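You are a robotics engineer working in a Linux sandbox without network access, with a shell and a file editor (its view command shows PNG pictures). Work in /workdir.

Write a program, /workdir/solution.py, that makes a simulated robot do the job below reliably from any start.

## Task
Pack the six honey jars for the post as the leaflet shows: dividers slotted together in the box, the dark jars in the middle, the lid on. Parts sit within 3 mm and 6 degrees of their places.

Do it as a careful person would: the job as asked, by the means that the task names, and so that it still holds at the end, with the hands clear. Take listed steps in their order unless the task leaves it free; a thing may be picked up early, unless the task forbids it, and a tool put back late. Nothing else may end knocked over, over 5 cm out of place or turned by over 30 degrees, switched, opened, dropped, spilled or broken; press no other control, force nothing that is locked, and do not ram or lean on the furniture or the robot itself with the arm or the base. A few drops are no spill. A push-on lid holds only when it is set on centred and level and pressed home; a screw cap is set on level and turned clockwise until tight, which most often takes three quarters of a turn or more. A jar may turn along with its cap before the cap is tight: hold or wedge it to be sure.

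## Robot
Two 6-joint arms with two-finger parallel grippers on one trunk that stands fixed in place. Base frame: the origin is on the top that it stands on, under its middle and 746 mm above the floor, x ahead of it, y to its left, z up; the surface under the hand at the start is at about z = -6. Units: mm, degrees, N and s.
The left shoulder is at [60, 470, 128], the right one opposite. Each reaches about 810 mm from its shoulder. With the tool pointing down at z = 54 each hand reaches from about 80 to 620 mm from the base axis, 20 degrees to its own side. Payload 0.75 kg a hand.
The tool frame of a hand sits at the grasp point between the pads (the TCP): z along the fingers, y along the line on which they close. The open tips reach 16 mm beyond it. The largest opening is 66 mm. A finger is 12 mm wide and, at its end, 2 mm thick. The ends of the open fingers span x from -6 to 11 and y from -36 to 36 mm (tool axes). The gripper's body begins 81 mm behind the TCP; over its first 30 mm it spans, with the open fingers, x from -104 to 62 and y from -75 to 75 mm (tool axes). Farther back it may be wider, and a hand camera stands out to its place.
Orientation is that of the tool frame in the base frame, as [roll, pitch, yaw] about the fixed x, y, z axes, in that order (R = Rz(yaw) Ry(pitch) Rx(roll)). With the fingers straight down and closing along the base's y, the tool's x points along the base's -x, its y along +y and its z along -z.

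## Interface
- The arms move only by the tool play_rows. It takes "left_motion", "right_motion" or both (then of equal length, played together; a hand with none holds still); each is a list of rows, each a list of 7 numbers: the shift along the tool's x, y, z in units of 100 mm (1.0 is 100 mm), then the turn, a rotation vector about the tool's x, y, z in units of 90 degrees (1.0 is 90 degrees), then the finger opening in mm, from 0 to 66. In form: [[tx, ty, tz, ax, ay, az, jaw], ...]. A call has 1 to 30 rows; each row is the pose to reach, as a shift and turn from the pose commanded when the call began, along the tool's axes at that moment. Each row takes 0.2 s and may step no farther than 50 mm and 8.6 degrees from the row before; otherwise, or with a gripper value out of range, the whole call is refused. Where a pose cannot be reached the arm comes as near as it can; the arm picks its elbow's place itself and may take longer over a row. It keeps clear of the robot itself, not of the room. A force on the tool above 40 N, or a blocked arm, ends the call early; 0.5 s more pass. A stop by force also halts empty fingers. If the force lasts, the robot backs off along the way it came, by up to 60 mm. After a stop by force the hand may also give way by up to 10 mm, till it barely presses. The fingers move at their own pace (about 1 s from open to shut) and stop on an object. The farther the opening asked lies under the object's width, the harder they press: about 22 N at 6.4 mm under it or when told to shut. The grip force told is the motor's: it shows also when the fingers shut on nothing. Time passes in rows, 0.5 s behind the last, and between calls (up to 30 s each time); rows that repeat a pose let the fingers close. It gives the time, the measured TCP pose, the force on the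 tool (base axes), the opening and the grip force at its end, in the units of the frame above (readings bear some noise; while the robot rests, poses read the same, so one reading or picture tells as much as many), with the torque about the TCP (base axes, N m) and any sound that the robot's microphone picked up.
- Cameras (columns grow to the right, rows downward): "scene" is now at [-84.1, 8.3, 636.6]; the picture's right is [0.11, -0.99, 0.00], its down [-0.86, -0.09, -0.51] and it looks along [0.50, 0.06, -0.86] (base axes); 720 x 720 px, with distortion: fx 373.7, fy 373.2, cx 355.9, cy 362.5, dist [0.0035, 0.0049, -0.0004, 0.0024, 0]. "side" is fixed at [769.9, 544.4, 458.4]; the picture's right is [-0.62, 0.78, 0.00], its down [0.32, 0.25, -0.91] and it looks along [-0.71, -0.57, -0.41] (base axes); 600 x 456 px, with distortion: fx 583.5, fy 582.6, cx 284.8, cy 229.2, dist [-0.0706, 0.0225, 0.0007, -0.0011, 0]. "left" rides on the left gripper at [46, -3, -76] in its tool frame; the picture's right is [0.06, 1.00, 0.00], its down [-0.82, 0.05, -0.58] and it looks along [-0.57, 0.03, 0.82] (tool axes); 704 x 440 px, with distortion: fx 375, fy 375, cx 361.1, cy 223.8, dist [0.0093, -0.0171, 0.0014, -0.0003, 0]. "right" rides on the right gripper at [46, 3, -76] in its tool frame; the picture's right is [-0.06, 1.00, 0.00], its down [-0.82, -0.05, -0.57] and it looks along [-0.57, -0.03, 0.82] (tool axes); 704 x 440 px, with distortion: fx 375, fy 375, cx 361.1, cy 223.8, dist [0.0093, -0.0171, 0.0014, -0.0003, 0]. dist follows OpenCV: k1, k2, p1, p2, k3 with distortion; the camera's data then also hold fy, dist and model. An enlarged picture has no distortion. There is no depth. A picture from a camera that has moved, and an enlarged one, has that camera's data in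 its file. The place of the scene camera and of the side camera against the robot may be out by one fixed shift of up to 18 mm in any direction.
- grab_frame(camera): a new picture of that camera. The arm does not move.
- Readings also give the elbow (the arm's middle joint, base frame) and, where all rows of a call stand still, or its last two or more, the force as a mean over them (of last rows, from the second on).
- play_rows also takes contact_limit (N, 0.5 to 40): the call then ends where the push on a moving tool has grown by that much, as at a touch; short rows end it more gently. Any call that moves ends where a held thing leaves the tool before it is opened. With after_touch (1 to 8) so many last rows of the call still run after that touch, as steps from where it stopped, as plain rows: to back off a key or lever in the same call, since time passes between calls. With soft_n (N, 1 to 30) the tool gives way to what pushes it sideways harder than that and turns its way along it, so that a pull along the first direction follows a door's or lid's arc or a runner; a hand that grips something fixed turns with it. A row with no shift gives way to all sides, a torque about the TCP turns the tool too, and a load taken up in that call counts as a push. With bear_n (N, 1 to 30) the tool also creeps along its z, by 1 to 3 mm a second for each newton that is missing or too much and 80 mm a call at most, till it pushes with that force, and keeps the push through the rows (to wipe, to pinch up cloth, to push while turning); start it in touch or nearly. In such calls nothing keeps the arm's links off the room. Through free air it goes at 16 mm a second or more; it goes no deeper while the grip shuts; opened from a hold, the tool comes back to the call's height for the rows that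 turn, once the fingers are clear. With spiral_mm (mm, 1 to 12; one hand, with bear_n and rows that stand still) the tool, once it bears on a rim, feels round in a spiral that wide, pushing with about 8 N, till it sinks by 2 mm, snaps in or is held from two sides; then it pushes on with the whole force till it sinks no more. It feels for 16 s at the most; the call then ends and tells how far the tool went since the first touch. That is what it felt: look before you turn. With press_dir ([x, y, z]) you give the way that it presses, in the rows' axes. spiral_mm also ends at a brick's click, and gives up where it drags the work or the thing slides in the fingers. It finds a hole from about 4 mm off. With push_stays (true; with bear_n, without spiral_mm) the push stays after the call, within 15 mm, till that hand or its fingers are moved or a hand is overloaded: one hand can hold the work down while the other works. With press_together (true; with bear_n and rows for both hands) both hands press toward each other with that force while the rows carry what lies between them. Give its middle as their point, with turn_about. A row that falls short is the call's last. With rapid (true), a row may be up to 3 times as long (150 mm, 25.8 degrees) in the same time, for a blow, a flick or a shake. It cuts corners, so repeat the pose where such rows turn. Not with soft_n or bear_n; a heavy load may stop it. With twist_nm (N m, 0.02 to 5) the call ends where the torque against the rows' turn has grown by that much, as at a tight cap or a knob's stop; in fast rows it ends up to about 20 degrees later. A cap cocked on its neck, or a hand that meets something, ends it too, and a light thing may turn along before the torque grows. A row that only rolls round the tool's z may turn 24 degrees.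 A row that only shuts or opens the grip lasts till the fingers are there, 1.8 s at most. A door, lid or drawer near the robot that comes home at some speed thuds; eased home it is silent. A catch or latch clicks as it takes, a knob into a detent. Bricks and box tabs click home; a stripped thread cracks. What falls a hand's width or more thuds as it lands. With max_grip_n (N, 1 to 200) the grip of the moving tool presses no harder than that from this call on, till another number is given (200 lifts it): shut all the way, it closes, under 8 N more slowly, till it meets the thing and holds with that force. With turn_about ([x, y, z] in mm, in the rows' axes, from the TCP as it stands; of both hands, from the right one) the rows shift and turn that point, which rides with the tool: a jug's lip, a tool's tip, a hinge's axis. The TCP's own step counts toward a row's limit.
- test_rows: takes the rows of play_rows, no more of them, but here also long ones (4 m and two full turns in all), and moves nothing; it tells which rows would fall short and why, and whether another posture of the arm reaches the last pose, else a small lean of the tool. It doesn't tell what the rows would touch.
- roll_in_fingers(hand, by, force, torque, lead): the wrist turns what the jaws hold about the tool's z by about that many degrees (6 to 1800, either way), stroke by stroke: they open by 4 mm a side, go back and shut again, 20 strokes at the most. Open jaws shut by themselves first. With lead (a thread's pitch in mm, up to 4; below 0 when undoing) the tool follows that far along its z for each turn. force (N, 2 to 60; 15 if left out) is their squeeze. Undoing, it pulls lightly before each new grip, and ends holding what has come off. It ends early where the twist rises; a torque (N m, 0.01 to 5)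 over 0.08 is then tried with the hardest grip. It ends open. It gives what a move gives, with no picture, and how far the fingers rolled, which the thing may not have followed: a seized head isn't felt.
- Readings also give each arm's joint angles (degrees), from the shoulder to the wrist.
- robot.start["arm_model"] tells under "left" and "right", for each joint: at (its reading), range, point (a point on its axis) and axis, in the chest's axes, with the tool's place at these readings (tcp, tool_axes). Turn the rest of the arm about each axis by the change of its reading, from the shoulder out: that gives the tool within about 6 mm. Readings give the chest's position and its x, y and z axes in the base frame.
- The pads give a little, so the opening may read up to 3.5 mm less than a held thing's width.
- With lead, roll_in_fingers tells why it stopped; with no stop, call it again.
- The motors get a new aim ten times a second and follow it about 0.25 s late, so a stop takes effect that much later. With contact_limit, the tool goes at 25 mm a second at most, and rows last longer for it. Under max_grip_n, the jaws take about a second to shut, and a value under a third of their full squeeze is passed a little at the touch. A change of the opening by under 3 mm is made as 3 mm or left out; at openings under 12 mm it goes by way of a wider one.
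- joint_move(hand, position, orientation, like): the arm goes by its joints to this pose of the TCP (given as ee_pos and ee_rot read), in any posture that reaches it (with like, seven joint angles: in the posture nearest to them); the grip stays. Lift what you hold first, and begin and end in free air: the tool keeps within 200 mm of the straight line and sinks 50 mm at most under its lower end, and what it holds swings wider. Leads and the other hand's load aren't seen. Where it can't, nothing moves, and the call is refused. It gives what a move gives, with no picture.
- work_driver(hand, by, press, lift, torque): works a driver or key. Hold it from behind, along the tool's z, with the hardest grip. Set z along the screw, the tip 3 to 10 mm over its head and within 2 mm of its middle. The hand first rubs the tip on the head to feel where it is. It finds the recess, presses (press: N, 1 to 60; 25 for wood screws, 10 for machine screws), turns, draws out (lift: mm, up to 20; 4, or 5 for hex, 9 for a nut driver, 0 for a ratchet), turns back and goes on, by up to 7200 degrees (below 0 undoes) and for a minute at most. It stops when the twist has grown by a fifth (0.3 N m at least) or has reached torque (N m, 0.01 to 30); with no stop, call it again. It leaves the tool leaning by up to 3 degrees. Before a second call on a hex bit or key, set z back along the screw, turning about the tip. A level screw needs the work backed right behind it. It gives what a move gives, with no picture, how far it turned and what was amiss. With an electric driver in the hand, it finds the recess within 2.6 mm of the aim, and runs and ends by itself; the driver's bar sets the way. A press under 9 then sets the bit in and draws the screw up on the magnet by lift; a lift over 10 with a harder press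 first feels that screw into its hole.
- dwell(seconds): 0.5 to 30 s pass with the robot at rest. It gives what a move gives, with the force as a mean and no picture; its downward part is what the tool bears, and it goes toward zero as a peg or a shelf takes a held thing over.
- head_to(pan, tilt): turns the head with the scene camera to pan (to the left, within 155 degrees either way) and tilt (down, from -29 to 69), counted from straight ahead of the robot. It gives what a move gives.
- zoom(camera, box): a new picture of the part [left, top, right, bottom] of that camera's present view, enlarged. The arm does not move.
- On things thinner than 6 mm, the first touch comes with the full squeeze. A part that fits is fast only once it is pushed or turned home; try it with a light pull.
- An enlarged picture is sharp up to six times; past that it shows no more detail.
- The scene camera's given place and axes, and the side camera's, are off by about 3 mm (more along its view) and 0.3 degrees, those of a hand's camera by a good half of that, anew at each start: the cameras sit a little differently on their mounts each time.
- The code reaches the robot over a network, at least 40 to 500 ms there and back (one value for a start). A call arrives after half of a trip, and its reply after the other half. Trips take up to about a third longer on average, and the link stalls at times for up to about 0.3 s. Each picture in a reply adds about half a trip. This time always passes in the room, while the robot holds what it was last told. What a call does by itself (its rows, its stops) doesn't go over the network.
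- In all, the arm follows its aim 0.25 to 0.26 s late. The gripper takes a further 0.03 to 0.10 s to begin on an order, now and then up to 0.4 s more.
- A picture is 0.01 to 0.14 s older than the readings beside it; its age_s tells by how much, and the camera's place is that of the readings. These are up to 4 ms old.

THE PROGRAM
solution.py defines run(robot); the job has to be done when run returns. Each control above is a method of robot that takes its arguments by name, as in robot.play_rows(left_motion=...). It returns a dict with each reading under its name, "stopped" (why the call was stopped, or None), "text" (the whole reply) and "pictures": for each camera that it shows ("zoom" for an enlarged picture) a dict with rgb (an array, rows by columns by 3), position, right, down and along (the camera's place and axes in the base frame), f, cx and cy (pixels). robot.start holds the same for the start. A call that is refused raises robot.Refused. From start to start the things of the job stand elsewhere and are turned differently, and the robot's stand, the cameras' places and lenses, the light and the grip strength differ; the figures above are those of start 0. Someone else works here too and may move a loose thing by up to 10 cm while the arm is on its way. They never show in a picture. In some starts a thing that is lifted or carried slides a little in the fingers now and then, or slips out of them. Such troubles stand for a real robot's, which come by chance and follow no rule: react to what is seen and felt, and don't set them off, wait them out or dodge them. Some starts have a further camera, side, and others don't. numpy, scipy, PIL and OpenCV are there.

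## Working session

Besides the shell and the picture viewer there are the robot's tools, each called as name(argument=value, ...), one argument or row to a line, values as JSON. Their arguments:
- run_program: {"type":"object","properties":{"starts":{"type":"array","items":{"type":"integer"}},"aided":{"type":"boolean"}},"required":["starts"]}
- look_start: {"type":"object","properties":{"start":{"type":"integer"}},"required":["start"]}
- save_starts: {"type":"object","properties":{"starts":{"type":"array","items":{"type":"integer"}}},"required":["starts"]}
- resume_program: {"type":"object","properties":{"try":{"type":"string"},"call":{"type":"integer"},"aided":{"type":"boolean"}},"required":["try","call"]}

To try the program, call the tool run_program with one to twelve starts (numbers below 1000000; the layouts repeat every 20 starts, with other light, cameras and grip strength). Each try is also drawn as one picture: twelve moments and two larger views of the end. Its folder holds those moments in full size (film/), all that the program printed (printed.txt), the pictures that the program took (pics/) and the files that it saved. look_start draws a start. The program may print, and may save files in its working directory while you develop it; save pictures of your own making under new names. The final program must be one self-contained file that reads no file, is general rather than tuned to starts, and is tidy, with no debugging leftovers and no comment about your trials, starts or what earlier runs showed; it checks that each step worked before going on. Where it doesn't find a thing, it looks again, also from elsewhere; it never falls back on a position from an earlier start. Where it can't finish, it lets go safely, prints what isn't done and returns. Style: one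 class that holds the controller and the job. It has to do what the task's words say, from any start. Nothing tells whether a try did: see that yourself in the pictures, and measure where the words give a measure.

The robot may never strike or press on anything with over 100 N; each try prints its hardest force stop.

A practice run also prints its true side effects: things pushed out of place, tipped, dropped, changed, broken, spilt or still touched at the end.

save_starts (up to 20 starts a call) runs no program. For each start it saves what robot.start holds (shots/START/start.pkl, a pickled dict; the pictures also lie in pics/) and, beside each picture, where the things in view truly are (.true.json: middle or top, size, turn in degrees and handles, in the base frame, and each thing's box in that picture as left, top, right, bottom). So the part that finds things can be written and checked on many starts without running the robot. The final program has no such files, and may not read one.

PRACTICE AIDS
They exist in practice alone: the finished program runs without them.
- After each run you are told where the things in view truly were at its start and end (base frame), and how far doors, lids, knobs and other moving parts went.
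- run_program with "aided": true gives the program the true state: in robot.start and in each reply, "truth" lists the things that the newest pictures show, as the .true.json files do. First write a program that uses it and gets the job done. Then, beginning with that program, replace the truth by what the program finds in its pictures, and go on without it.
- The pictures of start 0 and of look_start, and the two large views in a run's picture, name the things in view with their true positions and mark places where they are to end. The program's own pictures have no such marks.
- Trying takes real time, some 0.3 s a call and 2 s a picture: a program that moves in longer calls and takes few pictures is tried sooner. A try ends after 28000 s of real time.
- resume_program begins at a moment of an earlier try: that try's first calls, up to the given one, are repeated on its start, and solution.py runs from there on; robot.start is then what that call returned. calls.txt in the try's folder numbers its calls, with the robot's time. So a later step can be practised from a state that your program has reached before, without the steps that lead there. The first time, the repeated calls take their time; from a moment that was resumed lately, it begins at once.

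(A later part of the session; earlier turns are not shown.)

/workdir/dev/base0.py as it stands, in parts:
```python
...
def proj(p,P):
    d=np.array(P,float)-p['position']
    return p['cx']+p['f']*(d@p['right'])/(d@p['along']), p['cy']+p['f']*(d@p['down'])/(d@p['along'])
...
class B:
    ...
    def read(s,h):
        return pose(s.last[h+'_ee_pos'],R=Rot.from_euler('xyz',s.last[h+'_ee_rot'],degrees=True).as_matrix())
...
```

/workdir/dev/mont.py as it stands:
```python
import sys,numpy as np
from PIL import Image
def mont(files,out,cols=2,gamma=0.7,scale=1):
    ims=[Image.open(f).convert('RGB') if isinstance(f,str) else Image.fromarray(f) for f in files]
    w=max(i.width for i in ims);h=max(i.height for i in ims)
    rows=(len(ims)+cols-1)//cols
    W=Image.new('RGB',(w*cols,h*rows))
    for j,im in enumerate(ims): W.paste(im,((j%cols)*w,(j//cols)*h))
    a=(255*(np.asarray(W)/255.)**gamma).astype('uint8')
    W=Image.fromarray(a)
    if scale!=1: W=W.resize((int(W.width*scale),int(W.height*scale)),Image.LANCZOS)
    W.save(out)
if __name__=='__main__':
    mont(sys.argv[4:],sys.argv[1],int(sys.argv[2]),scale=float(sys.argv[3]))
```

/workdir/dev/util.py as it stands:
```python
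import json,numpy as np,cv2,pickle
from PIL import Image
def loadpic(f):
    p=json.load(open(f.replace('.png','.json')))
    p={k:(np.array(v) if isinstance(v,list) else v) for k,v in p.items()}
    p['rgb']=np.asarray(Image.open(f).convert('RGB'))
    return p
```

run_program(
  starts=[0,2,7],
  aided=true,
)

```text
start 0: the program ran to its end; ended at 62 s after 64 calls; force stops 0; side effects: none; picture: runs/004_start0/film.png
truly, at the start (base frame, mm): honey gift box middle [169.0, 65.0, 14.0], turned 94.0 degrees; long card divider middle [264.0, 277.0, 20.0], turned -91.0 degrees; short card divider middle [164.0, 278.0, 20.0], turned -91.0 degrees; short card divider middle [214.0, 278.0, 20.0], turned -91.0 degrees; green box lid middle [352.0, 276.0, 40.0], turned -91.0 degrees; light honey jar middle [237.0, -133.0, 35.0], turned 89.0 degrees; light honey jar middle [154.0, -214.0, 35.0], turned 89.0 degrees; light honey jar middle [319.0, -134.0, 35.0], turned 89.0 degrees; light honey jar middle [236.0, -215.0, 35.0], turned 89.0 degrees; dark honey jar middle [155.0, -132.0, 35.0], turned 89.0 degrees; dark honey jar middle [304.0, -247.0, 35.0], turned 46.0 degrees; jar board middle [236.0, -174.0, -2.0], turned -91.0 degrees; honey pack leaflet middle [518.0, 30.0, 127.0], turned -93.0 degrees; divider board middle [269.0, 277.0, 4.0], turned -91.0 degrees; small orange t-shirt middle [464.0, -401.0, 28.0], its own corners (two of the hem, then the upper outer ends) [[454.0, -444.0, -5.0], [437.0, -393.0, -4.0], [461.0, -285.0, -5.0], [519.0, -444.0, -5.0]], the middle of its top edge [466.0, -371.0, 50.0], 18% lying open
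truly, at the end (base frame, mm): honey gift box middle [169.0, 65.0, 14.0], turned 94.0 degrees; long card divider middle [264.0, 277.0, 20.0], turned -91.0 degrees; short card divider middle [164.0, 278.0, 20.0], turned -91.0 degrees; short card divider middle [214.0, 278.0, 20.0], turned -91.0 degrees; green box lid middle [352.0, 276.0, 40.0], turned -91.0 degrees; light honey jar middle [237.0, -133.0, 35.0], turned 89.0 degrees; light honey jar middle [154.0, -214.0, 35.0], turned 89.0 degrees; light honey jar middle [319.0, -134.0, 35.0], turned 89.0 degrees; light honey jar middle [236.0, -215.0, 35.0], turned 89.0 degrees; dark honey jar middle [155.0, -132.0, 35.0], turned 89.0 degrees; dark honey jar middle [304.0, -247.0, 35.0], turned 46.0 degrees; divider board middle [269.0, 277.0, 4.0], turned -91.0 degrees; small orange t-shirt middle [464.0, -401.0, 28.0], its own corners (two of the hem, then the upper outer ends) [[454.0, -444.0, -5.0], [437.0, -393.0, -4.0], [461.0, -285.0, -5.0], [519.0, -444.0, -5.0]], the middle of its top edge [466.0, -371.0, 50.0], 18% lying open; jar board middle [236.0, -174.0, -2.0], turned -91.0 degrees
4.6 cmd [150.    32.32 198.74] err [  1.3    2.88 -15.64] [-1.95  0.1   0.32] F [3.7, 18.7, 4.5] w 65.9 q [79.6, 30.3, 0.0, 54.9, 0.4, 91.4, 55.5] 
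 r t 57.0 cmd [156.17  10.01 143.13] err [  1.43   1.29 -14.83] [-1.74 -0.26 -0.63] F [3.1, 15.7, 0.8] w 65.9 q [79.9, 26.7, 0.0, 71.2, -3.4, 80.4, -5.9] 
 r t 58.2 cmd [167.22  12.75 157.16] err [-1.92 -1.55  1.64] [ 0.21 -0.44  0.23] F [-3.3, -15.9, -4.6] w 65.9 q [79.4, 32.5, 0.0, 55.9, -4.3, 97.0, -6.3] 
 r t 61.7 cmd [ 270. -430.  220.] err [ 0.2  0.3 -4.7] [0.5 0.9 0.5] F [3.4, -0.1, -3.5] w 65.9 q [10.3, -27.0, 0.0, 118.4, 0.6, 89.4, 9.7]

start 2: the program ran to its end; ended at 56 s after 64 calls; force stops 0; side effects: none; picture: runs/004_start2/film.png
truly, at the start (base frame, mm): honey gift box middle [234.0, -11.0, 15.0], turned -169.0 degrees; long card divider middle [239.0, 235.0, 21.0], turned -92.0 degrees; short card divider middle [140.0, 238.0, 21.0], turned -92.0 degrees; short card divider middle [189.0, 237.0, 21.0], turned -92.0 degrees; green box lid middle [327.0, 232.0, 42.0], turned -92.0 degrees; light honey jar middle [273.0, -166.0, 36.0], turned 101.0 degrees; light honey jar middle [209.0, -262.0, 36.0], turned 101.0 degrees; light honey jar middle [354.0, -150.0, 36.0], turned 101.0 degrees; light honey jar middle [289.0, -246.0, 36.0], turned 101.0 degrees; dark honey jar middle [202.0, -167.0, 36.0], turned -96.0 degrees; dark honey jar middle [370.0, -230.0, 36.0], turned 101.0 degrees; jar board middle [281.0, -206.0, -1.0], turned -79.0 degrees; honey pack leaflet middle [534.0, 43.0, 128.0], turned -87.0 degrees; divider board middle [244.0, 235.0, 5.0], turned -92.0 degrees; small orange t-shirt middle [527.0, -391.0, 30.0], its own corners (two of the hem, then the upper outer ends) [[522.0, -435.0, -4.0], [499.0, -386.0, -3.0], [511.0, -276.0, -4.0], [586.0, -428.0, -4.0]], the middle of its top edge [525.0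, -361.0, 51.0], 18% lying open
truly, at the end (base frame, mm): honey gift box middle [234.0, -11.0, 15.0], turned -169.0 degrees; long card divider middle [239.0, 235.0, 21.0], turned -92.0 degrees; short card divider middle [140.0, 238.0, 21.0], turned -92.0 degrees; short card divider middle [189.0, 237.0, 21.0], turned -92.0 degrees; green box lid middle [327.0, 232.0, 42.0], turned -92.0 degrees; light honey jar middle [273.0, -166.0, 36.0], turned 101.0 degrees; light honey jar middle [209.0, -262.0, 36.0], turned 101.0 degrees; light honey jar middle [354.0, -150.0, 36.0], turned 101.0 degrees; light honey jar middle [289.0, -246.0, 36.0], turned 101.0 degrees; dark honey jar middle [202.0, -167.0, 36.0], turned -96.0 degrees; dark honey jar middle [370.0, -230.0, 36.0], turned 101.0 degrees; divider board middle [244.0, 235.0, 5.0], turned -92.0 degrees; small orange t-shirt middle [527.0, -391.0, 30.0], its own corners (two of the hem, then the upper outer ends) [[522.0, -435.0, -4.0], [499.0, -386.0, -3.0], [511.0, -276.0, -4.0], [586.0, -428.0, -4.0]], the middle of its top edge [525.0, -361.0, 51.0], 18% lying open; jar board middle [281.0, -206.0, -1.0], turned -79.0 degrees
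 49.5 cmd [201.18 -43.68 198.74] err [  2.32   1.98 -12.44] [-1.94  0.33  0.13] F [4.3, 11.1, 1.9] w 66.0 q [71.0, 16.1, 0.0, 76.6, 1.2, 84.0, 46.9] 
 r t 51.7 cmd [221.17 -65.99 143.13] err [ -0.57   1.29 -12.33] [-1.8   0.34 -0.21] F [4.1, 13.0, 1.1] w 66.0 q [69.6, 15.5, 0.0, 88.2, -2.6, 74.3, -16.6] 
 r t 52.7 cmd [232.22 -63.25 157.16] err [-1.42 -1.55  0.94] [ 0.1  -0.53 -0.06] F [-4.1, -11.4, -3.8] w 66.0 q [69.5, 19.8, 0.0, 76.7, -5.3, 88.2, -15.3] 
 r t 55.5 cmd [ 270. -430.  220.] err [3.9 2.3 0. ] [0.3 0.2 0.4] F [8.3, 1.5, 3.6] w 66.0 q [10.8, -26.7, 0.0, 117.3, 0.3, 89.5, 10.4]

start 7: the program ran to its end; ended at 82 s after 64 calls; force stops 0; side effects: none; picture: runs/004_start7/film.png
truly, at the start (base frame, mm): honey gift box middle [298.0, -58.0, 16.0], turned 89.0 degrees; long card divider middle [297.0, 207.0, 22.0], turned -83.0 degrees; short card divider middle [197.0, 195.0, 22.0], turned -83.0 degrees; short card divider middle [247.0, 201.0, 22.0], turned -83.0 degrees; green box lid middle [384.0, 218.0, 43.0], turned -83.0 degrees; light honey jar middle [319.0, -218.0, 37.0], turned 92.0 degrees; light honey jar middle [240.0, -303.0, 37.0], turned 92.0 degrees; light honey jar middle [401.0, -215.0, 37.0], turned 92.0 degrees; light honey jar middle [321.0, -300.0, 37.0], turned 92.0 degrees; dark honey jar middle [237.0, -221.0, 37.0], turned 92.0 degrees; dark honey jar middle [413.0, -324.0, 37.0], turned -19.0 degrees; divider board middle [301.0, 208.0, 6.0], turned -83.0 degrees; jar board middle [320.0, -259.0, 0.0], turned -88.0 degrees; honey pack leaflet middle [571.0, -29.0, 129.0], turned -90.0 degrees; small orange t-shirt middle [538.0, -449.0, 28.0], its own corners (two of the hem, then the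 upper outer ends) [[617.0, -446.0, -2.0], [545.0, -453.0, -3.0], [490.0, -350.0, -3.0], [592.0, -527.0, -3.0]], the middle of its top edge [455.0, -426.0, 1.0], 20% lying open
truly, at the end (base frame, mm): honey gift box middle [298.0, -58.0, 16.0], turned 89.0 degrees; long card divider middle [297.0, 207.0, 22.0], turned -83.0 degrees; short card divider middle [197.0, 195.0, 22.0], turned -83.0 degrees; short card divider middle [247.0, 201.0, 22.0], turned -83.0 degrees; green box lid middle [384.0, 218.0, 43.0], turned -83.0 degrees; light honey jar middle [319.0, -218.0, 37.0], turned 92.0 degrees; light honey jar middle [240.0, -303.0, 37.0], turned 92.0 degrees; light honey jar middle [401.0, -215.0, 37.0], turned 92.0 degrees; light honey jar middle [321.0, -300.0, 37.0], turned 92.0 degrees; dark honey jar middle [237.0, -221.0, 37.0], turned 92.0 degrees; dark honey jar middle [413.0, -324.0, 37.0], turned -19.0 degrees; jar board middle [320.0, -259.0, 0.0], turned -88.0 degrees; small orange t-shirt middle [538.0, -449.0, 28.0], its own corners (two of the hem, then the upper outer ends) [[617.0, -446.0, -2.0], [545.0, -453.0, -3.0], [490.0, -350.0, -3.0], [592.0, -527.0, -3.0]], the middle of its top edge [455.0, -426.0, 1.0], 20% lying open; divider board middle [301.0, 208.0, 6.0], turned -83.0 degrees
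cmd [265.18 -90.68 198.74] err [  1.22   1.18 -11.54] [-1.86  0.15  0.03] F [7.2, 12.1, 3.2] w 66.0 q [60.7, 12.4, 0.0, 81.8, 1.7, 82.7, 36.6] 
 r t 76.4 cmd [ 285.17 -112.99  143.13] err [ 0.13  0.19 -7.83] [-1.6   0.43 -0.3 ] F [4.9, 10.4, 1.7] w 66.0 q [58.6, 12.4, 0.0, 91.8, -1.9, 73.2, -27.6] 
 r t 78.2 cmd [ 296.22 -110.25  157.16] err [-0.42 -3.95  0.14] [ 0.11 -0.44 -0.07] F [-6.1, -10.3, -2.9] w 66.0 q [59.2, 16.5, 0.0, 81.7, -6.0, 85.5, -25.3] 
 r t 81.9 cmd [ 270. -430.  220.] err [ 2.8  0.9 -1.4] [0.2 0.  0.4] F [9.2, 2.3, 3.6] w 66.0 q [10.7, -27.0, 0.0, 117.8, 0.2, 89.3, 10.3]
```

```bash
cd /workdir; mkdir -p src; cat > src/00_head.py <<'EOF'
"""Packs six honey jars into a gift box: dividers, dark jars, light jars, lid.

The arms are too soft to be trusted blind, so every part, and each hand, is located by
fitting the edges of its known shape to camera pictures. All poses live in the frame of
the scene camera ("world"); a running estimate of each arm's error maps them to the
frame of the motor readings. Units: mm, degrees, N.
"""
from types import SimpleNamespace

import cv2
import numpy as np
from scipy.ndimage import gaussian_filter1d
from scipy.spatial.transform import Rotation

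X, Y, Z = np.eye(3)
HANDS = ("left", "right")
SIDE = {"left": 1, "right": -1}

# The parts. Each has its origin in the middle of its underside and its length along x.
BOX_L, BOX_W, BOX_H = 167.0, 115.0, 40.0
WALL, LINER, FLOOR, GROOVE, PITCH = 3.0, 4.0, 3.0, 5.0, 52.0
LONG_L, SHORT_L, CARD_T, CARD_H = 159.0, 107.0, 3.0, 36.0
LID_L, LID_W, LID_H, FIN_L, FIN_T, FIN_TOP = 177.0, 125.0, 53.0, 90.0, 6.0, 77.0
JAR_R, JAR_H, CAP_R, CAP_H = 23.0, 66.0, 19.0, 12.0
BOARD_L, BOARD_W, BOARD_T, RACK_PITCH = 200.0, 290.0, 8.0, 50.0

# How the inner side of an edge differs from the outer, as weights on the log of R, G, B.
WARMER = np.array([1.0, 0.0, -1.0]) / 0.3
GREENER = np.array([-1.0, 1.0, 0.0]) / 0.3
BRIGHTER = np.ones(3) / 3 / 0.18
DARKER = -BRIGHTER
UNLIKE = np.zeros(3)


# ---------------------------------------------------------------- geometry

def turn(vector):
    """Rotation matrix of a rotation vector in degrees."""
    return Rotation.from_rotvec(np.array(vector, float), degrees=True).as_matrix()


def turn_vector(matrix):
    return Rotation.from_matrix(matrix).as_rotvec(degrees=True)


def frame(position=(0, 0, 0), rotation=None):
    pose = np.eye(4)
    pose[:3, 3] = position
    if rotation is not None:
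        pose[:3, :3] = rotation
    return pose


def upright(position, yaw=0.0):
    return frame(position, turn(Z * yaw))


def fingers_down(position, heading=0.0):
    """Tool pose with the fingers down and the hand camera looking along `heading`."""
    return frame(position, turn(Z * heading) @ np.diag([-1.0, 1.0, -1.0]))


def inverse(pose):
    return frame(-pose[:3, :3].T @ pose[:3, 3], pose[:3, :3].T)


def apply(pose, points):
    return np.asarray(points, float) @ pose[:3, :3].T + pose[:3, 3]


def raised(pose, height):
    return frame(Z * height) @ pose


def stepped(pose, step):
    """`pose` after a shift and turn (six numbers) along its own axes."""
    return pose @ frame(step[:3], turn(step[3:]))


def step_between(start, end):
    change = inverse(start) @ end
    return np.r_[change[:3, 3], turn_vector(change[:3, :3])]


def yaw_of(pose):
    return np.degrees(np.arctan2(pose[1, 0], pose[0, 0]))


def tilt_of(pose):
    return np.degrees(np.arccos(np.clip(pose[2, 2], -1, 1)))


def wrapped(angle, period=360.0):
    return (angle + period / 2) % period - period / 2


def unit(vectors):
    return vectors / np.maximum(np.linalg.norm(vectors, axis=-1, keepdims=True), 1e-9)


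def dot(a, b):
    return np.sum(a * b, axis=-1)


def hits_block(origin, ends, low, high):
    """Which of the segments from `origin` to `ends` pass through an axis-aligned block."""
    way = ends - origin
    way = np.where(np.abs(way) < 1e-9, 1e-9, way)
    a, b = (low - origin) / way, (high - origin) / way
    enter, leave = np.minimum(a, b).max(1), np.maximum(a, b).min(1)
    return (enter < leave) & (enter < 1) & (leave > 0)


EOF
cat > src/10_shapes.py <<'EOF'
# ---------------------------------------------------------------- shapes

def edge(start, end, face, other, crease, outline, radius=0.0, spacing=7.0):
    """Samples along the straight edge between two faces, given by their normals.

    `crease` is the contrast of `face` against `other`, and `outline` the contrast of the
    part against its background; None leaves that case out. A row holds the point, half
    the sample's length, both normals, both contrasts and the radius of the rounding.
    """
    start, end = np.array(start, float), np.array(end, float)
    count = max(1, round(np.linalg.norm(end - start) / spacing))
    half = (end - start) / count / 2
    contrasts = [np.full(3, np.nan) if c is None else c for c in (crease, outline)]
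    return [np.concatenate([start + (2 * i + 1) * half, half, face, other, *contrasts, [radius]])
            for i in range(count)]


def ring(height, radius, face, crease, outline, rounding=0.0, count=36):
    """Samples round the edge between a cylinder's side and its end `face`."""
    rows = []
    for angle in np.arange(count) * 2 * np.pi / count:
        out = np.array([np.cos(angle), np.sin(angle), 0.0])
        point, half = out * radius + Z * height, np.cross(Z, out) * 1.2
        rows += edge(point - half, point + half, face, out, crease, outline, rounding)
    return rows


def block_edges(length, width, height, outline, radius=0.0, spacing=7.0):
    rows = []
    for along, out, a, b in ((X, Y, length / 2, width / 2), (Y, X, width / 2, length / 2)):
        for s in (1, -1):
            p, q = s * b * out - (a - 3) * along, s * b * out + (a - 3) * along
            rows += edge(p + Z * height, q + Z * height, Z, s * out, BRIGHTER, outline, radius, spacing)
            rows += edge(p, q, -Z, s * out, None, outline, radius, spacing)
    for sx in (1, -1):
        for sy in (1, -1):
            corner = np.array([sx * length / 2, sy * width / 2, 0])
            rows += edge(corner + Z * 3, corner + Z * (height - 3), sx * X, sy * Y, None, outline, radius, spacing)
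    return rows


def block(length, width, bottom, top, x=0.0, y=0.0):
    return (np.array([x - length / 2, y - width / 2, bottom]),
            np.array([x + length / 2, y + width / 2, top]))


def shape(rows, blocks, flanks=()):
    """`blocks` fill the part, to hide what is behind; `flanks` are its cylinder sides."""
    return SimpleNamespace(edges=np.array(rows), blocks=blocks, flanks=flanks)


def box_shape():
    rows = block_edges(BOX_L, BOX_W, BOX_H, WARMER, 0.6)
    blocks = [block(BOX_L, BOX_W, 0, FLOOR)]
    thick = WALL + LINER
    for s in (1, -1):
        blocks.append(block(BOX_L, thick, 0, BOX_H, y=s * (BOX_W - thick) / 2))
        blocks.append(block(thick, BOX_W, 0, BOX_H, x=s * (BOX_L - thick) / 2))
        for along, out, reach, depth, grooves in (
                (X, s * Y, BOX_L / 2 - thick, BOX_W / 2 - thick, (-PITCH / 2, PITCH / 2)),
                (Y, s * X, BOX_W / 2 - thick, BOX_L / 2 - thick, (0.0,))):
            top = out * depth + Z * BOX_H
            stops = (-reach, *grooves, reach)
            for a, b in zip(stops, stops[1:]):
                rows += edge(top + along * (a + 5), top + along * (b - 5), Z, -out, BRIGHTER, BRIGHTER, 1.2, 10)
            for groove in grooves:
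                for side in (1, -1):
                    lip = top + along * (groove + side * GROOVE / 2)
                    rows += edge(lip + out, lip + out * 3, Z, -side * along, BRIGHTER, BRIGHTER, 1.2, 1)
                    rows += edge(lip - Z * 4, lip - Z * 32, -out, -side * along, BRIGHTER, BRIGHTER, 1.2)
    return shape(rows, blocks)


def card_shape(length, notches, gap, face_contrast):
    """A divider whose top edge is broken at `notches`, each `gap` wide."""
    rows = []
    stops = [-length / 2 + 2, *(n + s * gap / 2 for n in notches for s in (-1, 1)), length / 2 - 2]
    for a, b in zip(stops[::2], stops[1::2]):
        for s in (1, -1):
            y = s * CARD_T / 2
            rows += edge([a + 1, y, CARD_H], [b - 1, y, CARD_H], Z, s * Y, BRIGHTER, UNLIKE, spacing=5)
            rows += edge([a + 1, y, 0], [b - 1, y, 0], -Z, s * Y, None, face_contrast)
        for x, out in ((a, -X), (b, X)):
            rows += edge([x, -1, CARD_H], [x, 1, CARD_H], Z, unit(Z + out), BRIGHTER, UNLIKE, spacing=0.7)
    for sx in (1, -1):
        for sy in (1, -1):
            end = np.array([sx * length / 2, sy * CARD_T / 2, 0])
            rows += edge(end + Z * 3, end + Z * (CARD_H - 3), sx * X, sy * Y, None, face_contrast, spacing=6)
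    return shape(rows, [block(length, CARD_T, 0, CARD_H)])


def lid_shape():
    rows = block_edges(LID_L, LID_W, LID_H, GREENER, 0.6)
    for s in (1, -1):
        y = s * FIN_T / 2
        rows += edge([-30, y, FIN_TOP], [30, y, FIN_TOP], Z, s * Y, BRIGHTER, UNLIKE)
    return shape(rows, [block(LID_L, LID_W, 0, LID_H), block(FIN_L, FIN_T, LID_H, FIN_TOP)])


def jar_shape(cap_contrast):
    rows = ring(JAR_H, CAP_R, Z, None, cap_contrast, 1.0)
    flanks = [(CAP_R, z, cap_contrast) for z in (57, 60, 63)] + [(JAR_R, z, UNLIKE) for z in range(8, 40, 5)]
    blocks = [block(a * r, b * r, 0, top) for r, top in ((JAR_R, 44), (CAP_R, JAR_H))
              for a, b in ((1.84, 0.76), (1.41, 1.41), (0.76, 1.84))]
    return shape(rows, blocks, flanks)


def board_shape():
    return shape(block_edges(BOARD_L, BOARD_W, BOARD_T, WARMER, 1.0, 14), [])


def hand_shape():
    return shape([], [block(70, 156, -112, -72), block(95, 80, -260, -100), block(90, 56, -175, -85, x=-70),
                      block(40, 34, -112, -78, x=48)])


EOF
cat > src/20_class.py <<'EOF'
class HoneyPacker:
    def __init__(self, robot):
        self.robot = robot
        self.pose, self.shape, self.holder = {}, {}, {}
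        self.random = np.random.default_rng(0)

EOF
cat > src/30_fit.py <<'EOF'
    # ------------------------------------------------------------ fitting shapes to pictures

    def world(self, name):
        """World pose of a thing; that of a held thing is stored relative to its hand."""
        hand = self.holder.get(name)
        return self.pose[hand] @ self.pose[name] if hand else self.pose[name]

    def camera_pose(self, view):
        return self.pose[view.hand] @ view.mount if view.hand else view.mount

    def project(self, view, points):
        local = apply(inverse(self.camera_pose(view)), points)
        depth = np.maximum(local[..., 2], 1.0)
        x, y = local[..., 0] / depth, local[..., 1] / depth
        k1, k2, p1, p2, k3 = view.dist
        r2 = np.minimum(x * x + y * y, 2.5)
        radial = 1 + r2 * (k1 + r2 * (k2 + r2 * k3))
        cross = np.clip(x * y, -2, 2)
        bent = np.stack([x * radial + 2 * p1 * cross + p2 * (r2 + 2 * np.minimum(x * x, 2.5)),
                         y * radial + 2 * p2 * cross + p1 * (r2 + 2 * np.minimum(y * y, 2.5))], -1)
        return bent * view.focal + view.centre

    def on_level(self, view, pixels, height):
        """Where the rays through `pixels` meet the level plane at `height`."""
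        matrix = np.array([[view.focal[0], 0, view.centre[0]], [0, view.focal[1], view.centre[1]], [0, 0, 1]])
        flat = cv2.undistortPoints(np.array(pixels, float).reshape(-1, 1, 2), matrix, view.dist)[:, 0]
        camera = self.camera_pose(view)
        rays = np.c_[flat, np.ones(len(flat))] @ camera[:3, :3].T
        return camera[:3, 3] + rays * ((height - camera[2, 3]) / np.minimum(rays[:, 2:], -1e-3))

    def facing_edges(self, name, eye):
        """Edge samples of a thing that face `eye`: point, half length, inward way, contrast."""
        pose, model = self.world(name), self.shape[name]
        eye = apply(inverse(pose), eye)
        point, half, face, other, crease, outline = (model.edges[:, i:i + 3] for i in range(0, 18, 3))
        radius = model.edges[:, 18:]
        sight = unit(eye - point)
        first, second = dot(face, sight) > 0.03, dot(other, sight) > 0.03
        both = (first & second)[:, None]
        across = unit(np.cross(sight, half))
        across *= np.sign(dot(across, face + other))[:, None]
        point = point + radius * (np.where(both, unit(face + other), across) - face - other)
        overlap = dot(face, other)[:, None]
        inward = np.where(both, unit(overlap * face - other), -across)
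        contrast = np.where(both, crease, outline)
        keep = (first | second) & ~np.isnan(contrast[:, 0])
        rows = [np.hstack([point, half, inward, contrast])[keep]]
        away = np.hypot(eye[0], eye[1])
        for size, height, kind in model.flanks:
            if away > 1.5 * size:
                for side in (1, -1):
                    angle = np.arctan2(eye[1], eye[0]) + side * np.arccos(size / away)
                    out = np.array([np.cos(angle), np.sin(angle), 0])
                    rows.append(np.r_[out * size + Z * height, Z * 1.5, -out, kind][None])
        rows, rotation = np.vstack(rows), pose[:3, :3].T
        return apply(pose, rows[:, :3]), rows[:, 3:6] @ rotation, rows[:, 6:9] @ rotation, rows[:, 9:]

    def in_sight(self, view, points):
        """Which points lie in the picture and are not hidden by a known thing or a hand."""
        eye = self.camera_pose(view)[:3, 3]
        pixels = np.round(self.project(view, points)).astype(int)
        size = np.array(view.clear.shape[::-1])
        inside = np.clip(pixels, 0, size - 1)
        seen = np.all((pixels > 3) & (pixels < size - 4), 1) & view.clear[inside[:, 1], inside[:, 0]]
        for name, model in self.shape.items():
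            if name != view.hand and name in self.pose:
                back = inverse(self.world(name))
                origin, ends = apply(back, eye), apply(back, points)
                for low, high in model.blocks:
                    seen &= ~hits_block(origin, ends, low + 0.8, high - 0.8)
        return seen

    def measure(self, view, name, free, spread):
        """Looks across each visible edge sample for colour steps of the right kind.

        Returns, per sample, the offsets (pixels) and weights of the best steps, and how
        the sample moves with the free poses, whose uncertainty `spread` sets the search.
        """
        samples = self.facing_edges(name, self.camera_pose(view)[:3, 3])
        seen = self.in_sight(view, samples[0])
        if not seen.any():
            return None
        point, half, inward, contrast = (a[seen] for a in samples)
        pixel = self.project(view, point)
        along = self.project(view, point + half) - pixel
        normal = unit(along[:, ::-1] * [1, -1])
        slope = np.stack([dot(self.project(view, point + 0.1 * a) - pixel, normal) / 0.1 for a in (X, Y, Z)], 1)
        outward = np.where(dot(slope, inward) > 0, -1.0, 1.0)[:, None]
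        normal, slope = normal * outward, slope * outward

        columns = []
        for moved in free:
            sign = (moved in (name, self.holder.get(name))) - (moved == view.hand)
            pose = self.world(moved)
            local, lever = slope @ pose[:3, :3], apply(inverse(pose), point)
            columns.append(sign * np.hstack([local, np.radians(np.cross(lever, local))]))
        jacobian = np.hstack(columns)
        doubt = np.linalg.norm(jacobian * spread, axis=1)
        limit = np.minimum(2.5 * doubt + 4, 90)

        offsets = np.arange(-int(limit.max()) - 4, int(limit.max()) + 5)
        grid = (pixel[:, None, None] + offsets[None, :, None, None] * normal[:, None, None]
                + np.linspace(-0.9, 0.9, 9)[None, None, :, None] * along[:, None, None]).astype(np.float32)
        strip = cv2.remap(view.image, grid.reshape(len(pixel), -1, 2), None, cv2.INTER_LINEAR,
                          borderMode=cv2.BORDER_REPLICATE).reshape(len(pixel), len(offsets), 9, 3).mean(2)
        clear = cv2.remap(view.clear.astype(np.uint8), grid[:, :, 4].copy(), None, cv2.INTER_NEAREST)
        gradient = gaussian_filter1d(strip, 1.0, axis=1, order=1)
        grey = gradient.mean(2, keepdims=True)
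        strength = np.sqrt(grey[..., 0] ** 2 + 2 * dot(gradient - grey, gradient - grey))
        before, after = np.roll(strength, 1, 1), np.roll(strength, -1, 1)
        logs = np.log(gaussian_filter1d(strip, 0.8, axis=1) + 0.04)
        step = np.roll(logs, 2, 1) - np.roll(logs, -2, 1)
        grey = step.mean(2, keepdims=True)
        any_step = np.sqrt(grey[..., 0] ** 2 + 2 * dot(step - grey, step - grey)) / 0.18
        weight = np.where(contrast.any(1)[:, None], dot(step, contrast[:, None]), any_step)
        weight = np.tanh(np.maximum(1.5 * weight - 0.3, 0))
        weight *= (strength > before) & (strength >= after) & (np.abs(offsets) <= limit[:, None]) & (clear > 0)
        place = offsets + 0.5 * (after - before) / np.maximum(2 * strength - before - after, 1e-6)
        best = np.argsort(-weight, axis=1)[:, :6]
        weight = np.take_along_axis(weight, best, 1)
        place = np.where(weight > 0, np.take_along_axis(place, best, 1), 0)
        return SimpleNamespace(name=name, view=view, pixel=pixel, normal=normal, jacobian=jacobian,
                               doubt=doubt, place=place, weight=weight)

    def fit(self, sightings, free, tries=24):
        """Adjusts poses until the things' edges lie on those in the pictures.

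        `sightings` lists (view, names); `free` maps a name to the uncertainty of its pose
        (three shifts, three turns, along its own axes). Returns for each (camera, name)
        the share of the visible edge samples that found their edge, and their number.
        """
        prior = np.maximum(np.concatenate([np.array(s, float) for s in free.values()]), 1e-4)
        first = {name: self.pose[name].copy() for name in free}
        quality = {(view.hand or "scene", name): (0.0, 0) for view, names in sightings for name in names}
        for scale, count in ((1.0, tries), (0.2, max(1, tries // 4)), (0.03, 1)):
            found = [self.measure(view, name, free, prior * scale) for view, names in sightings for name in names]
            found = [f for f in found if f]
            if not found:
                return quality
            jacobian, doubt, place, weight = (np.concatenate([getattr(f, key) for f in found])
                                              for key in ("jacobian", "doubt", "place", "weight"))
            jacobian = jacobian * prior
            so_far = np.concatenate([step_between(first[name], self.pose[name]) for name in free]) / prior
            steps = self.random.normal(size=(count, len(prior))) * scale
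            steps[0] = 0
            for blur in (0.3, 0.3, 0.2, 0.15, 0.1, 0.07, 0.04, 0.02, 0.01, 0, 0, 0):
                variance = (0.7 ** 2 + (blur * doubt) ** 2)[:, None]
                miss = place - (steps @ jacobian.T)[..., None]
                match = weight * np.exp(-miss ** 2 / variance / 2)
                total = match.sum(2)
                share = 0.3 * match / (total[..., None] + 0.15) / variance
                normal = (jacobian.T * share.sum(2)[:, None]) @ jacobian + np.eye(len(prior))
                pull = dot(share, miss) @ jacobian - (so_far + steps)
                steps = steps + np.linalg.solve(normal, pull[..., None])[..., 0]
            best = np.argmax(0.3 * np.log(total + 0.15).sum(1) - dot(so_far + steps, so_far + steps) / 2)
            for name, step in zip(free, (steps[best] * prior).reshape(-1, 6)):
                self.pose[name] = stepped(self.pose[name], step)
        covariance = np.linalg.inv(normal[best]) * np.outer(prior, prior)
        self.covariance = {name: covariance[6 * i:6 * i + 6, 6 * i:6 * i + 6] for i, name in enumerate(free)}
        hits = np.any((weight > 0.25) & (np.abs(miss[best]) < 1.3), 1)
        for f, hit in zip(found, np.split(hits, np.cumsum([len(f.pixel) for f in found])[:-1])):
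            quality[f.view.hand or "scene", f.name] = (hit.mean(), int(hit.sum()))
        return quality

EOF
cat > dev/dbg.py <<'EOF'
import sys,glob,pickle,numpy as np,cv2
sys.path.insert(0,'/workdir/dev')
from util import *
from mont import mont
np.set_printoptions(precision=2,suppress=True,linewidth=200)
exec(compile(''.join(open(f).read() for f in sorted(glob.glob('/workdir/src/*.py'))),'sol','exec'))
def overlay(P,view,names,k=1,crop=None):
    im=np.clip(view.image*110,0,255).astype(np.uint8)
    im=cv2.resize(im,None,fx=k,fy=k,interpolation=cv2.INTER_CUBIC)
    cl=cv2.resize(view.clear.astype(np.uint8),im.shape[1::-1],interpolation=cv2.INTER_NEAREST)
    im[cl==0,2]=np.minimum(im[cl==0,2].astype(int)+25,255)
    for n in names:
        m=P.measure(view,n,{n:0},np.zeros(6))
        if not m: continue
        for px,nr,pl,w in zip(m.pixel,m.normal,m.place,m.weight):
            hit=np.any((w>.25)&(abs(pl)<1.3))
            t=np.array([nr[1],-nr[0]])*2.5
            f=lambda p:tuple(int(x) for x in np.round(((p+.5)*k-.5)*16))
            cv2.line(im,f(px-t),f(px+t),(0,255,255) if hit else (255,0,0),1,cv2.LINE_AA,4)
    if crop: im=im[int(crop[1]*k):int(crop[3]*k),int(crop[0]*k):int(crop[2]*k)]
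    return im
def readpose(r,h): return frame(r[h+'_ee_pos'],Rotation.from_euler('xyz',r[h+'_ee_rot'],degrees=True).as_matrix())
def mkview(p,hand=None,r=None):
    im=p['rgb'].astype(np.float32)
    b=cv2.blur(im,(5,5))[::4,::4].reshape(-1,3); g=b.mean(1)
    ok=(np.ptp(b,axis=1)<0.22*g)&(g>50)
    grey=np.median(b[ok],0) if ok.sum()>100 else np.full(3,100.)
    R=np.array([p['right'],p['down'],p['along']]).T;u,_,vt=np.linalg.svd(R)
    M=frame(p['position'],u@vt)
    if hand: M=inverse(readpose(r,hand))@M
    im=(im/grey).astype(np.float32)
    clear=np.ones(im.shape[:2],bool)
    if hand:
        b=cv2.blur(im,(5,5));d=(b.max(2)<.45)&(np.ptp(b,axis=2)<.08);d[:130]=0
        clear=cv2.dilate(d.astype(np.uint8),np.ones((11,11)))==0
    return SimpleNamespace(image=im,hand=hand,mount=M,focal=np.array([p['f'],p.get('fy',p['f'])]),centre=np.array([p['cx'],p['cy']]),dist=np.array(p.get('dist',np.zeros(5)),float),clear=clear)
def rectify(P,view,T,xr,yr,res=8):
    xs=np.arange(xr[0],xr[1],1/res);ys=np.arange(yr[1],yr[0],-1/res)
    G=np.stack([*np.meshgrid(xs,ys),np.zeros((len(ys),len(xs)))],-1)
    uv=P.project(view,apply(T,G)).astype(np.float32)
    im=np.clip(cv2.remap(view.image,uv,None,cv2.INTER_CUBIC)*130,0,255).astype(np.uint8)
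    for x in range(int(np.ceil(xr[0]/10))*10,int(xr[1]),10):
        im[::6,int((x-xr[0])*res)]=255;cv2.putText(im,str(x),(int((x-xr[0])*res)+2,12),0,.4,(255,255,0))
    for y in range(int(np.ceil((yr[0]+.1)/10))*10,int(yr[1]),10):
        im[int((yr[1]-y)*res),::6]=255;cv2.putText(im,str(y),(2,int((yr[1]-y)*res)-2),0,.4,(255,255,0))
    return im
def fq(q): return ' '.join(f'{k[0][0]}:{k[1]}={v[0]:.2f}/{v[1]}' for k,v in q.items())
def fp(T): return f"{T[:3,3]} yaw {yaw_of(T):.2f} tilt {np.degrees(T[:2,2])}"
EOF
cat > dev/t1.py <<'EOF'
from dbg import *
def setup(run):
    L=[l for l in pickle.load(open(f'/workdir/runs/{run}/log.pkl','rb')) if 'pic' in l]
    P=HoneyPacker.__new__(HoneyPacker);P.pose,P.shape,P.holder={},{},{};P.random=np.random.default_rng(0)
    cnt={}
    for t in L[0]['truth']:
        k={'honey gift box':'box','long card divider':'long','short card divider':'short','green box lid':'lid','light honey jar':'light','dark honey jar':'dark','divider board':'board'}.get(t['name'])
        if not k: continue
        sh={'box':box_shape,'long':lambda:card_shape(LONG_L,(-26,26),9,UNLIKE),'short':lambda:card_shape(SHORT_L,(0,),9,UNLIKE),'lid':lid_shape,'light':lambda:jar_shape(UNLIKE),'dark':lambda:jar_shape(DARKER),'board':board_shape}[k]()
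        if k in('short','light','dark'): cnt[k]=cnt.get(k,0)+1;k+=str(cnt[k])
        P.shape[k]=sh;P.pose[k]=upright([*t['centre'][:2],t['foot_top_z'][0]],t['yaw'])
    return P,L
if __name__=='__main__':
  for run in('004_start0','004_start2','004_start7'):
    P,L=setup(run);T0=dict(P.pose)
    vb,vr,vj=[mkview(l['pic']) for l in L[1:4]]
    q=P.fit([(vb,['box'])],{'box':[8,8,8,.3,.3,2]});sh=P.pose['box'][:3,3]-T0['box'][:3,3]
    print(run,fq(q),fp(P.pose['box']),'shift',sh,np.sqrt(np.diag(P.covariance['box'])))
    for n in P.pose:
        if n!='box':P.pose[n]=frame(sh)@P.pose[n]
    for n in P.pose:
        if n=='box':continue
        jar=n[:4] in('ligh','dark')
        q=P.fit([(vj if jar else vr,[n])],{n:[2,2,.3 if jar else 2,.1,.1,0 if jar else 1]})
        if run=='004_start0' or not jar:print('  ',fq(q),P.pose[n][:3,3]-T0[n][:3,3]-sh,round(yaw_of(P.pose[n]),2),step_between(P.pose['long'],P.pose[n])[:3] if not jar else '')
    if run=='004_start0':
        mont([overlay(P,vb,['box']),overlay(P,vr,['lid','long','short1','short2','board']),overlay(P,vj,[n for n in P.pose if n[:4] in('ligh','dark')])],'/workdir/pics/m1.png',3,.8,.9)
    pickle.dump(P.pose,open(f'/workdir/runs/{run}/poses.pkl','wb'))
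EOF
cd dev; time python3 t1.py
```

```text
004_start0 s:box=0.88/168 [169.92  74.77   0.41] yaw 93.57 tilt [-0.2  -0.13] shift [0.92 9.77 6.41] [0.1  0.16 0.31 0.11 0.16 0.06]
   s:long=0.96/94 [ 0.94 -0.07  1.91] -90.86 [0. 0. 0.]
   s:short1=0.97/68 [1.38 0.55 0.71] -90.81 [ -0.12 -99.57  -1.22]
   s:short2=0.91/64 [ 1.39 -0.15  0.92] -90.83 [ -0.17 -49.56  -1.  ]
   s:lid=0.63/97 [ 1.38 -0.15 -2.76] -90.86 [-0.26 88.45 -4.65]
   s:light1=0.79/31 [-1.28 -0.39 -0.  ] 89.0 
   s:light2=0.90/35 [-2.08  0.1   0.02] 89.0 
   s:light3=0.87/34 [-0.93 -1.01 -0.01] 89.0 
   s:light4=0.82/32 [-1.67 -0.43 -0.  ] 89.0 
   s:dark1=0.88/35 [-0.77 -0.14  0.04] 89.0 
   s:dark2=1.00/39 [-0.73 -1.16  0.04] 46.0 
   s:board=0.88/73 [1.6  0.44 0.67] -90.76 [-0.6   5.66 -9.23]
004_start2 s:box=0.92/177 [221.41  -2.97  -0.08] yaw -168.67 tilt [0.14 0.18] shift [-12.59   8.03   4.92] [0.25 0.12 0.43 0.17 0.12 0.06]
   s:long=0.93/91 [-0.63 -0.72  1.49] -91.81 [0. 0. 0.]
   s:short1=0.96/67 [-0.96 -0.05  0.29] -91.77 [ -0.53 -99.4   -1.25]
   s:short2=0.96/67 [ 0.05 -0.65  0.34] -91.8 [ -0.5  -49.36  -1.18]
   s:lid=0.62/96 [ 0.38  0.27 -4.43] -91.83 [-0.81 89.03 -5.88]
   s:board=0.92/76 [ 0.   -0.34  0.3 ] -91.86 [-0.55  5.62 -9.2 ]
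004_start7 s:box=0.87/167 [313.07 -65.93   3.43] yaw 88.47 tilt [-0.24  0.13] shift [15.07 -7.93  7.43] [0.11 0.29 0.4  0.11 0.15 0.09]
   s:long=0.86/84 [-0.69  0.66  0.3 ] -82.96 [0. 0. 0.]
   s:short1=0.94/66 [-0.12  0.25 -0.03] -82.92 [   0.13 -100.21   -0.33]
   s:short2=0.99/69 [-0.3   0.45 -0.06] -82.95 [  0.08 -49.99  -0.36]
   s:lid=0.83/111 [-0.28  0.37 -3.58] -82.96 [ 0.09 88.06 -3.88]
   s:board=0.77/65 [ 0.58  0.4  -0.69] -83.01 [-0.08  5.32 -8.99]
real	0m2.370s
user	0m2.201s
sys	0m0.206s
```

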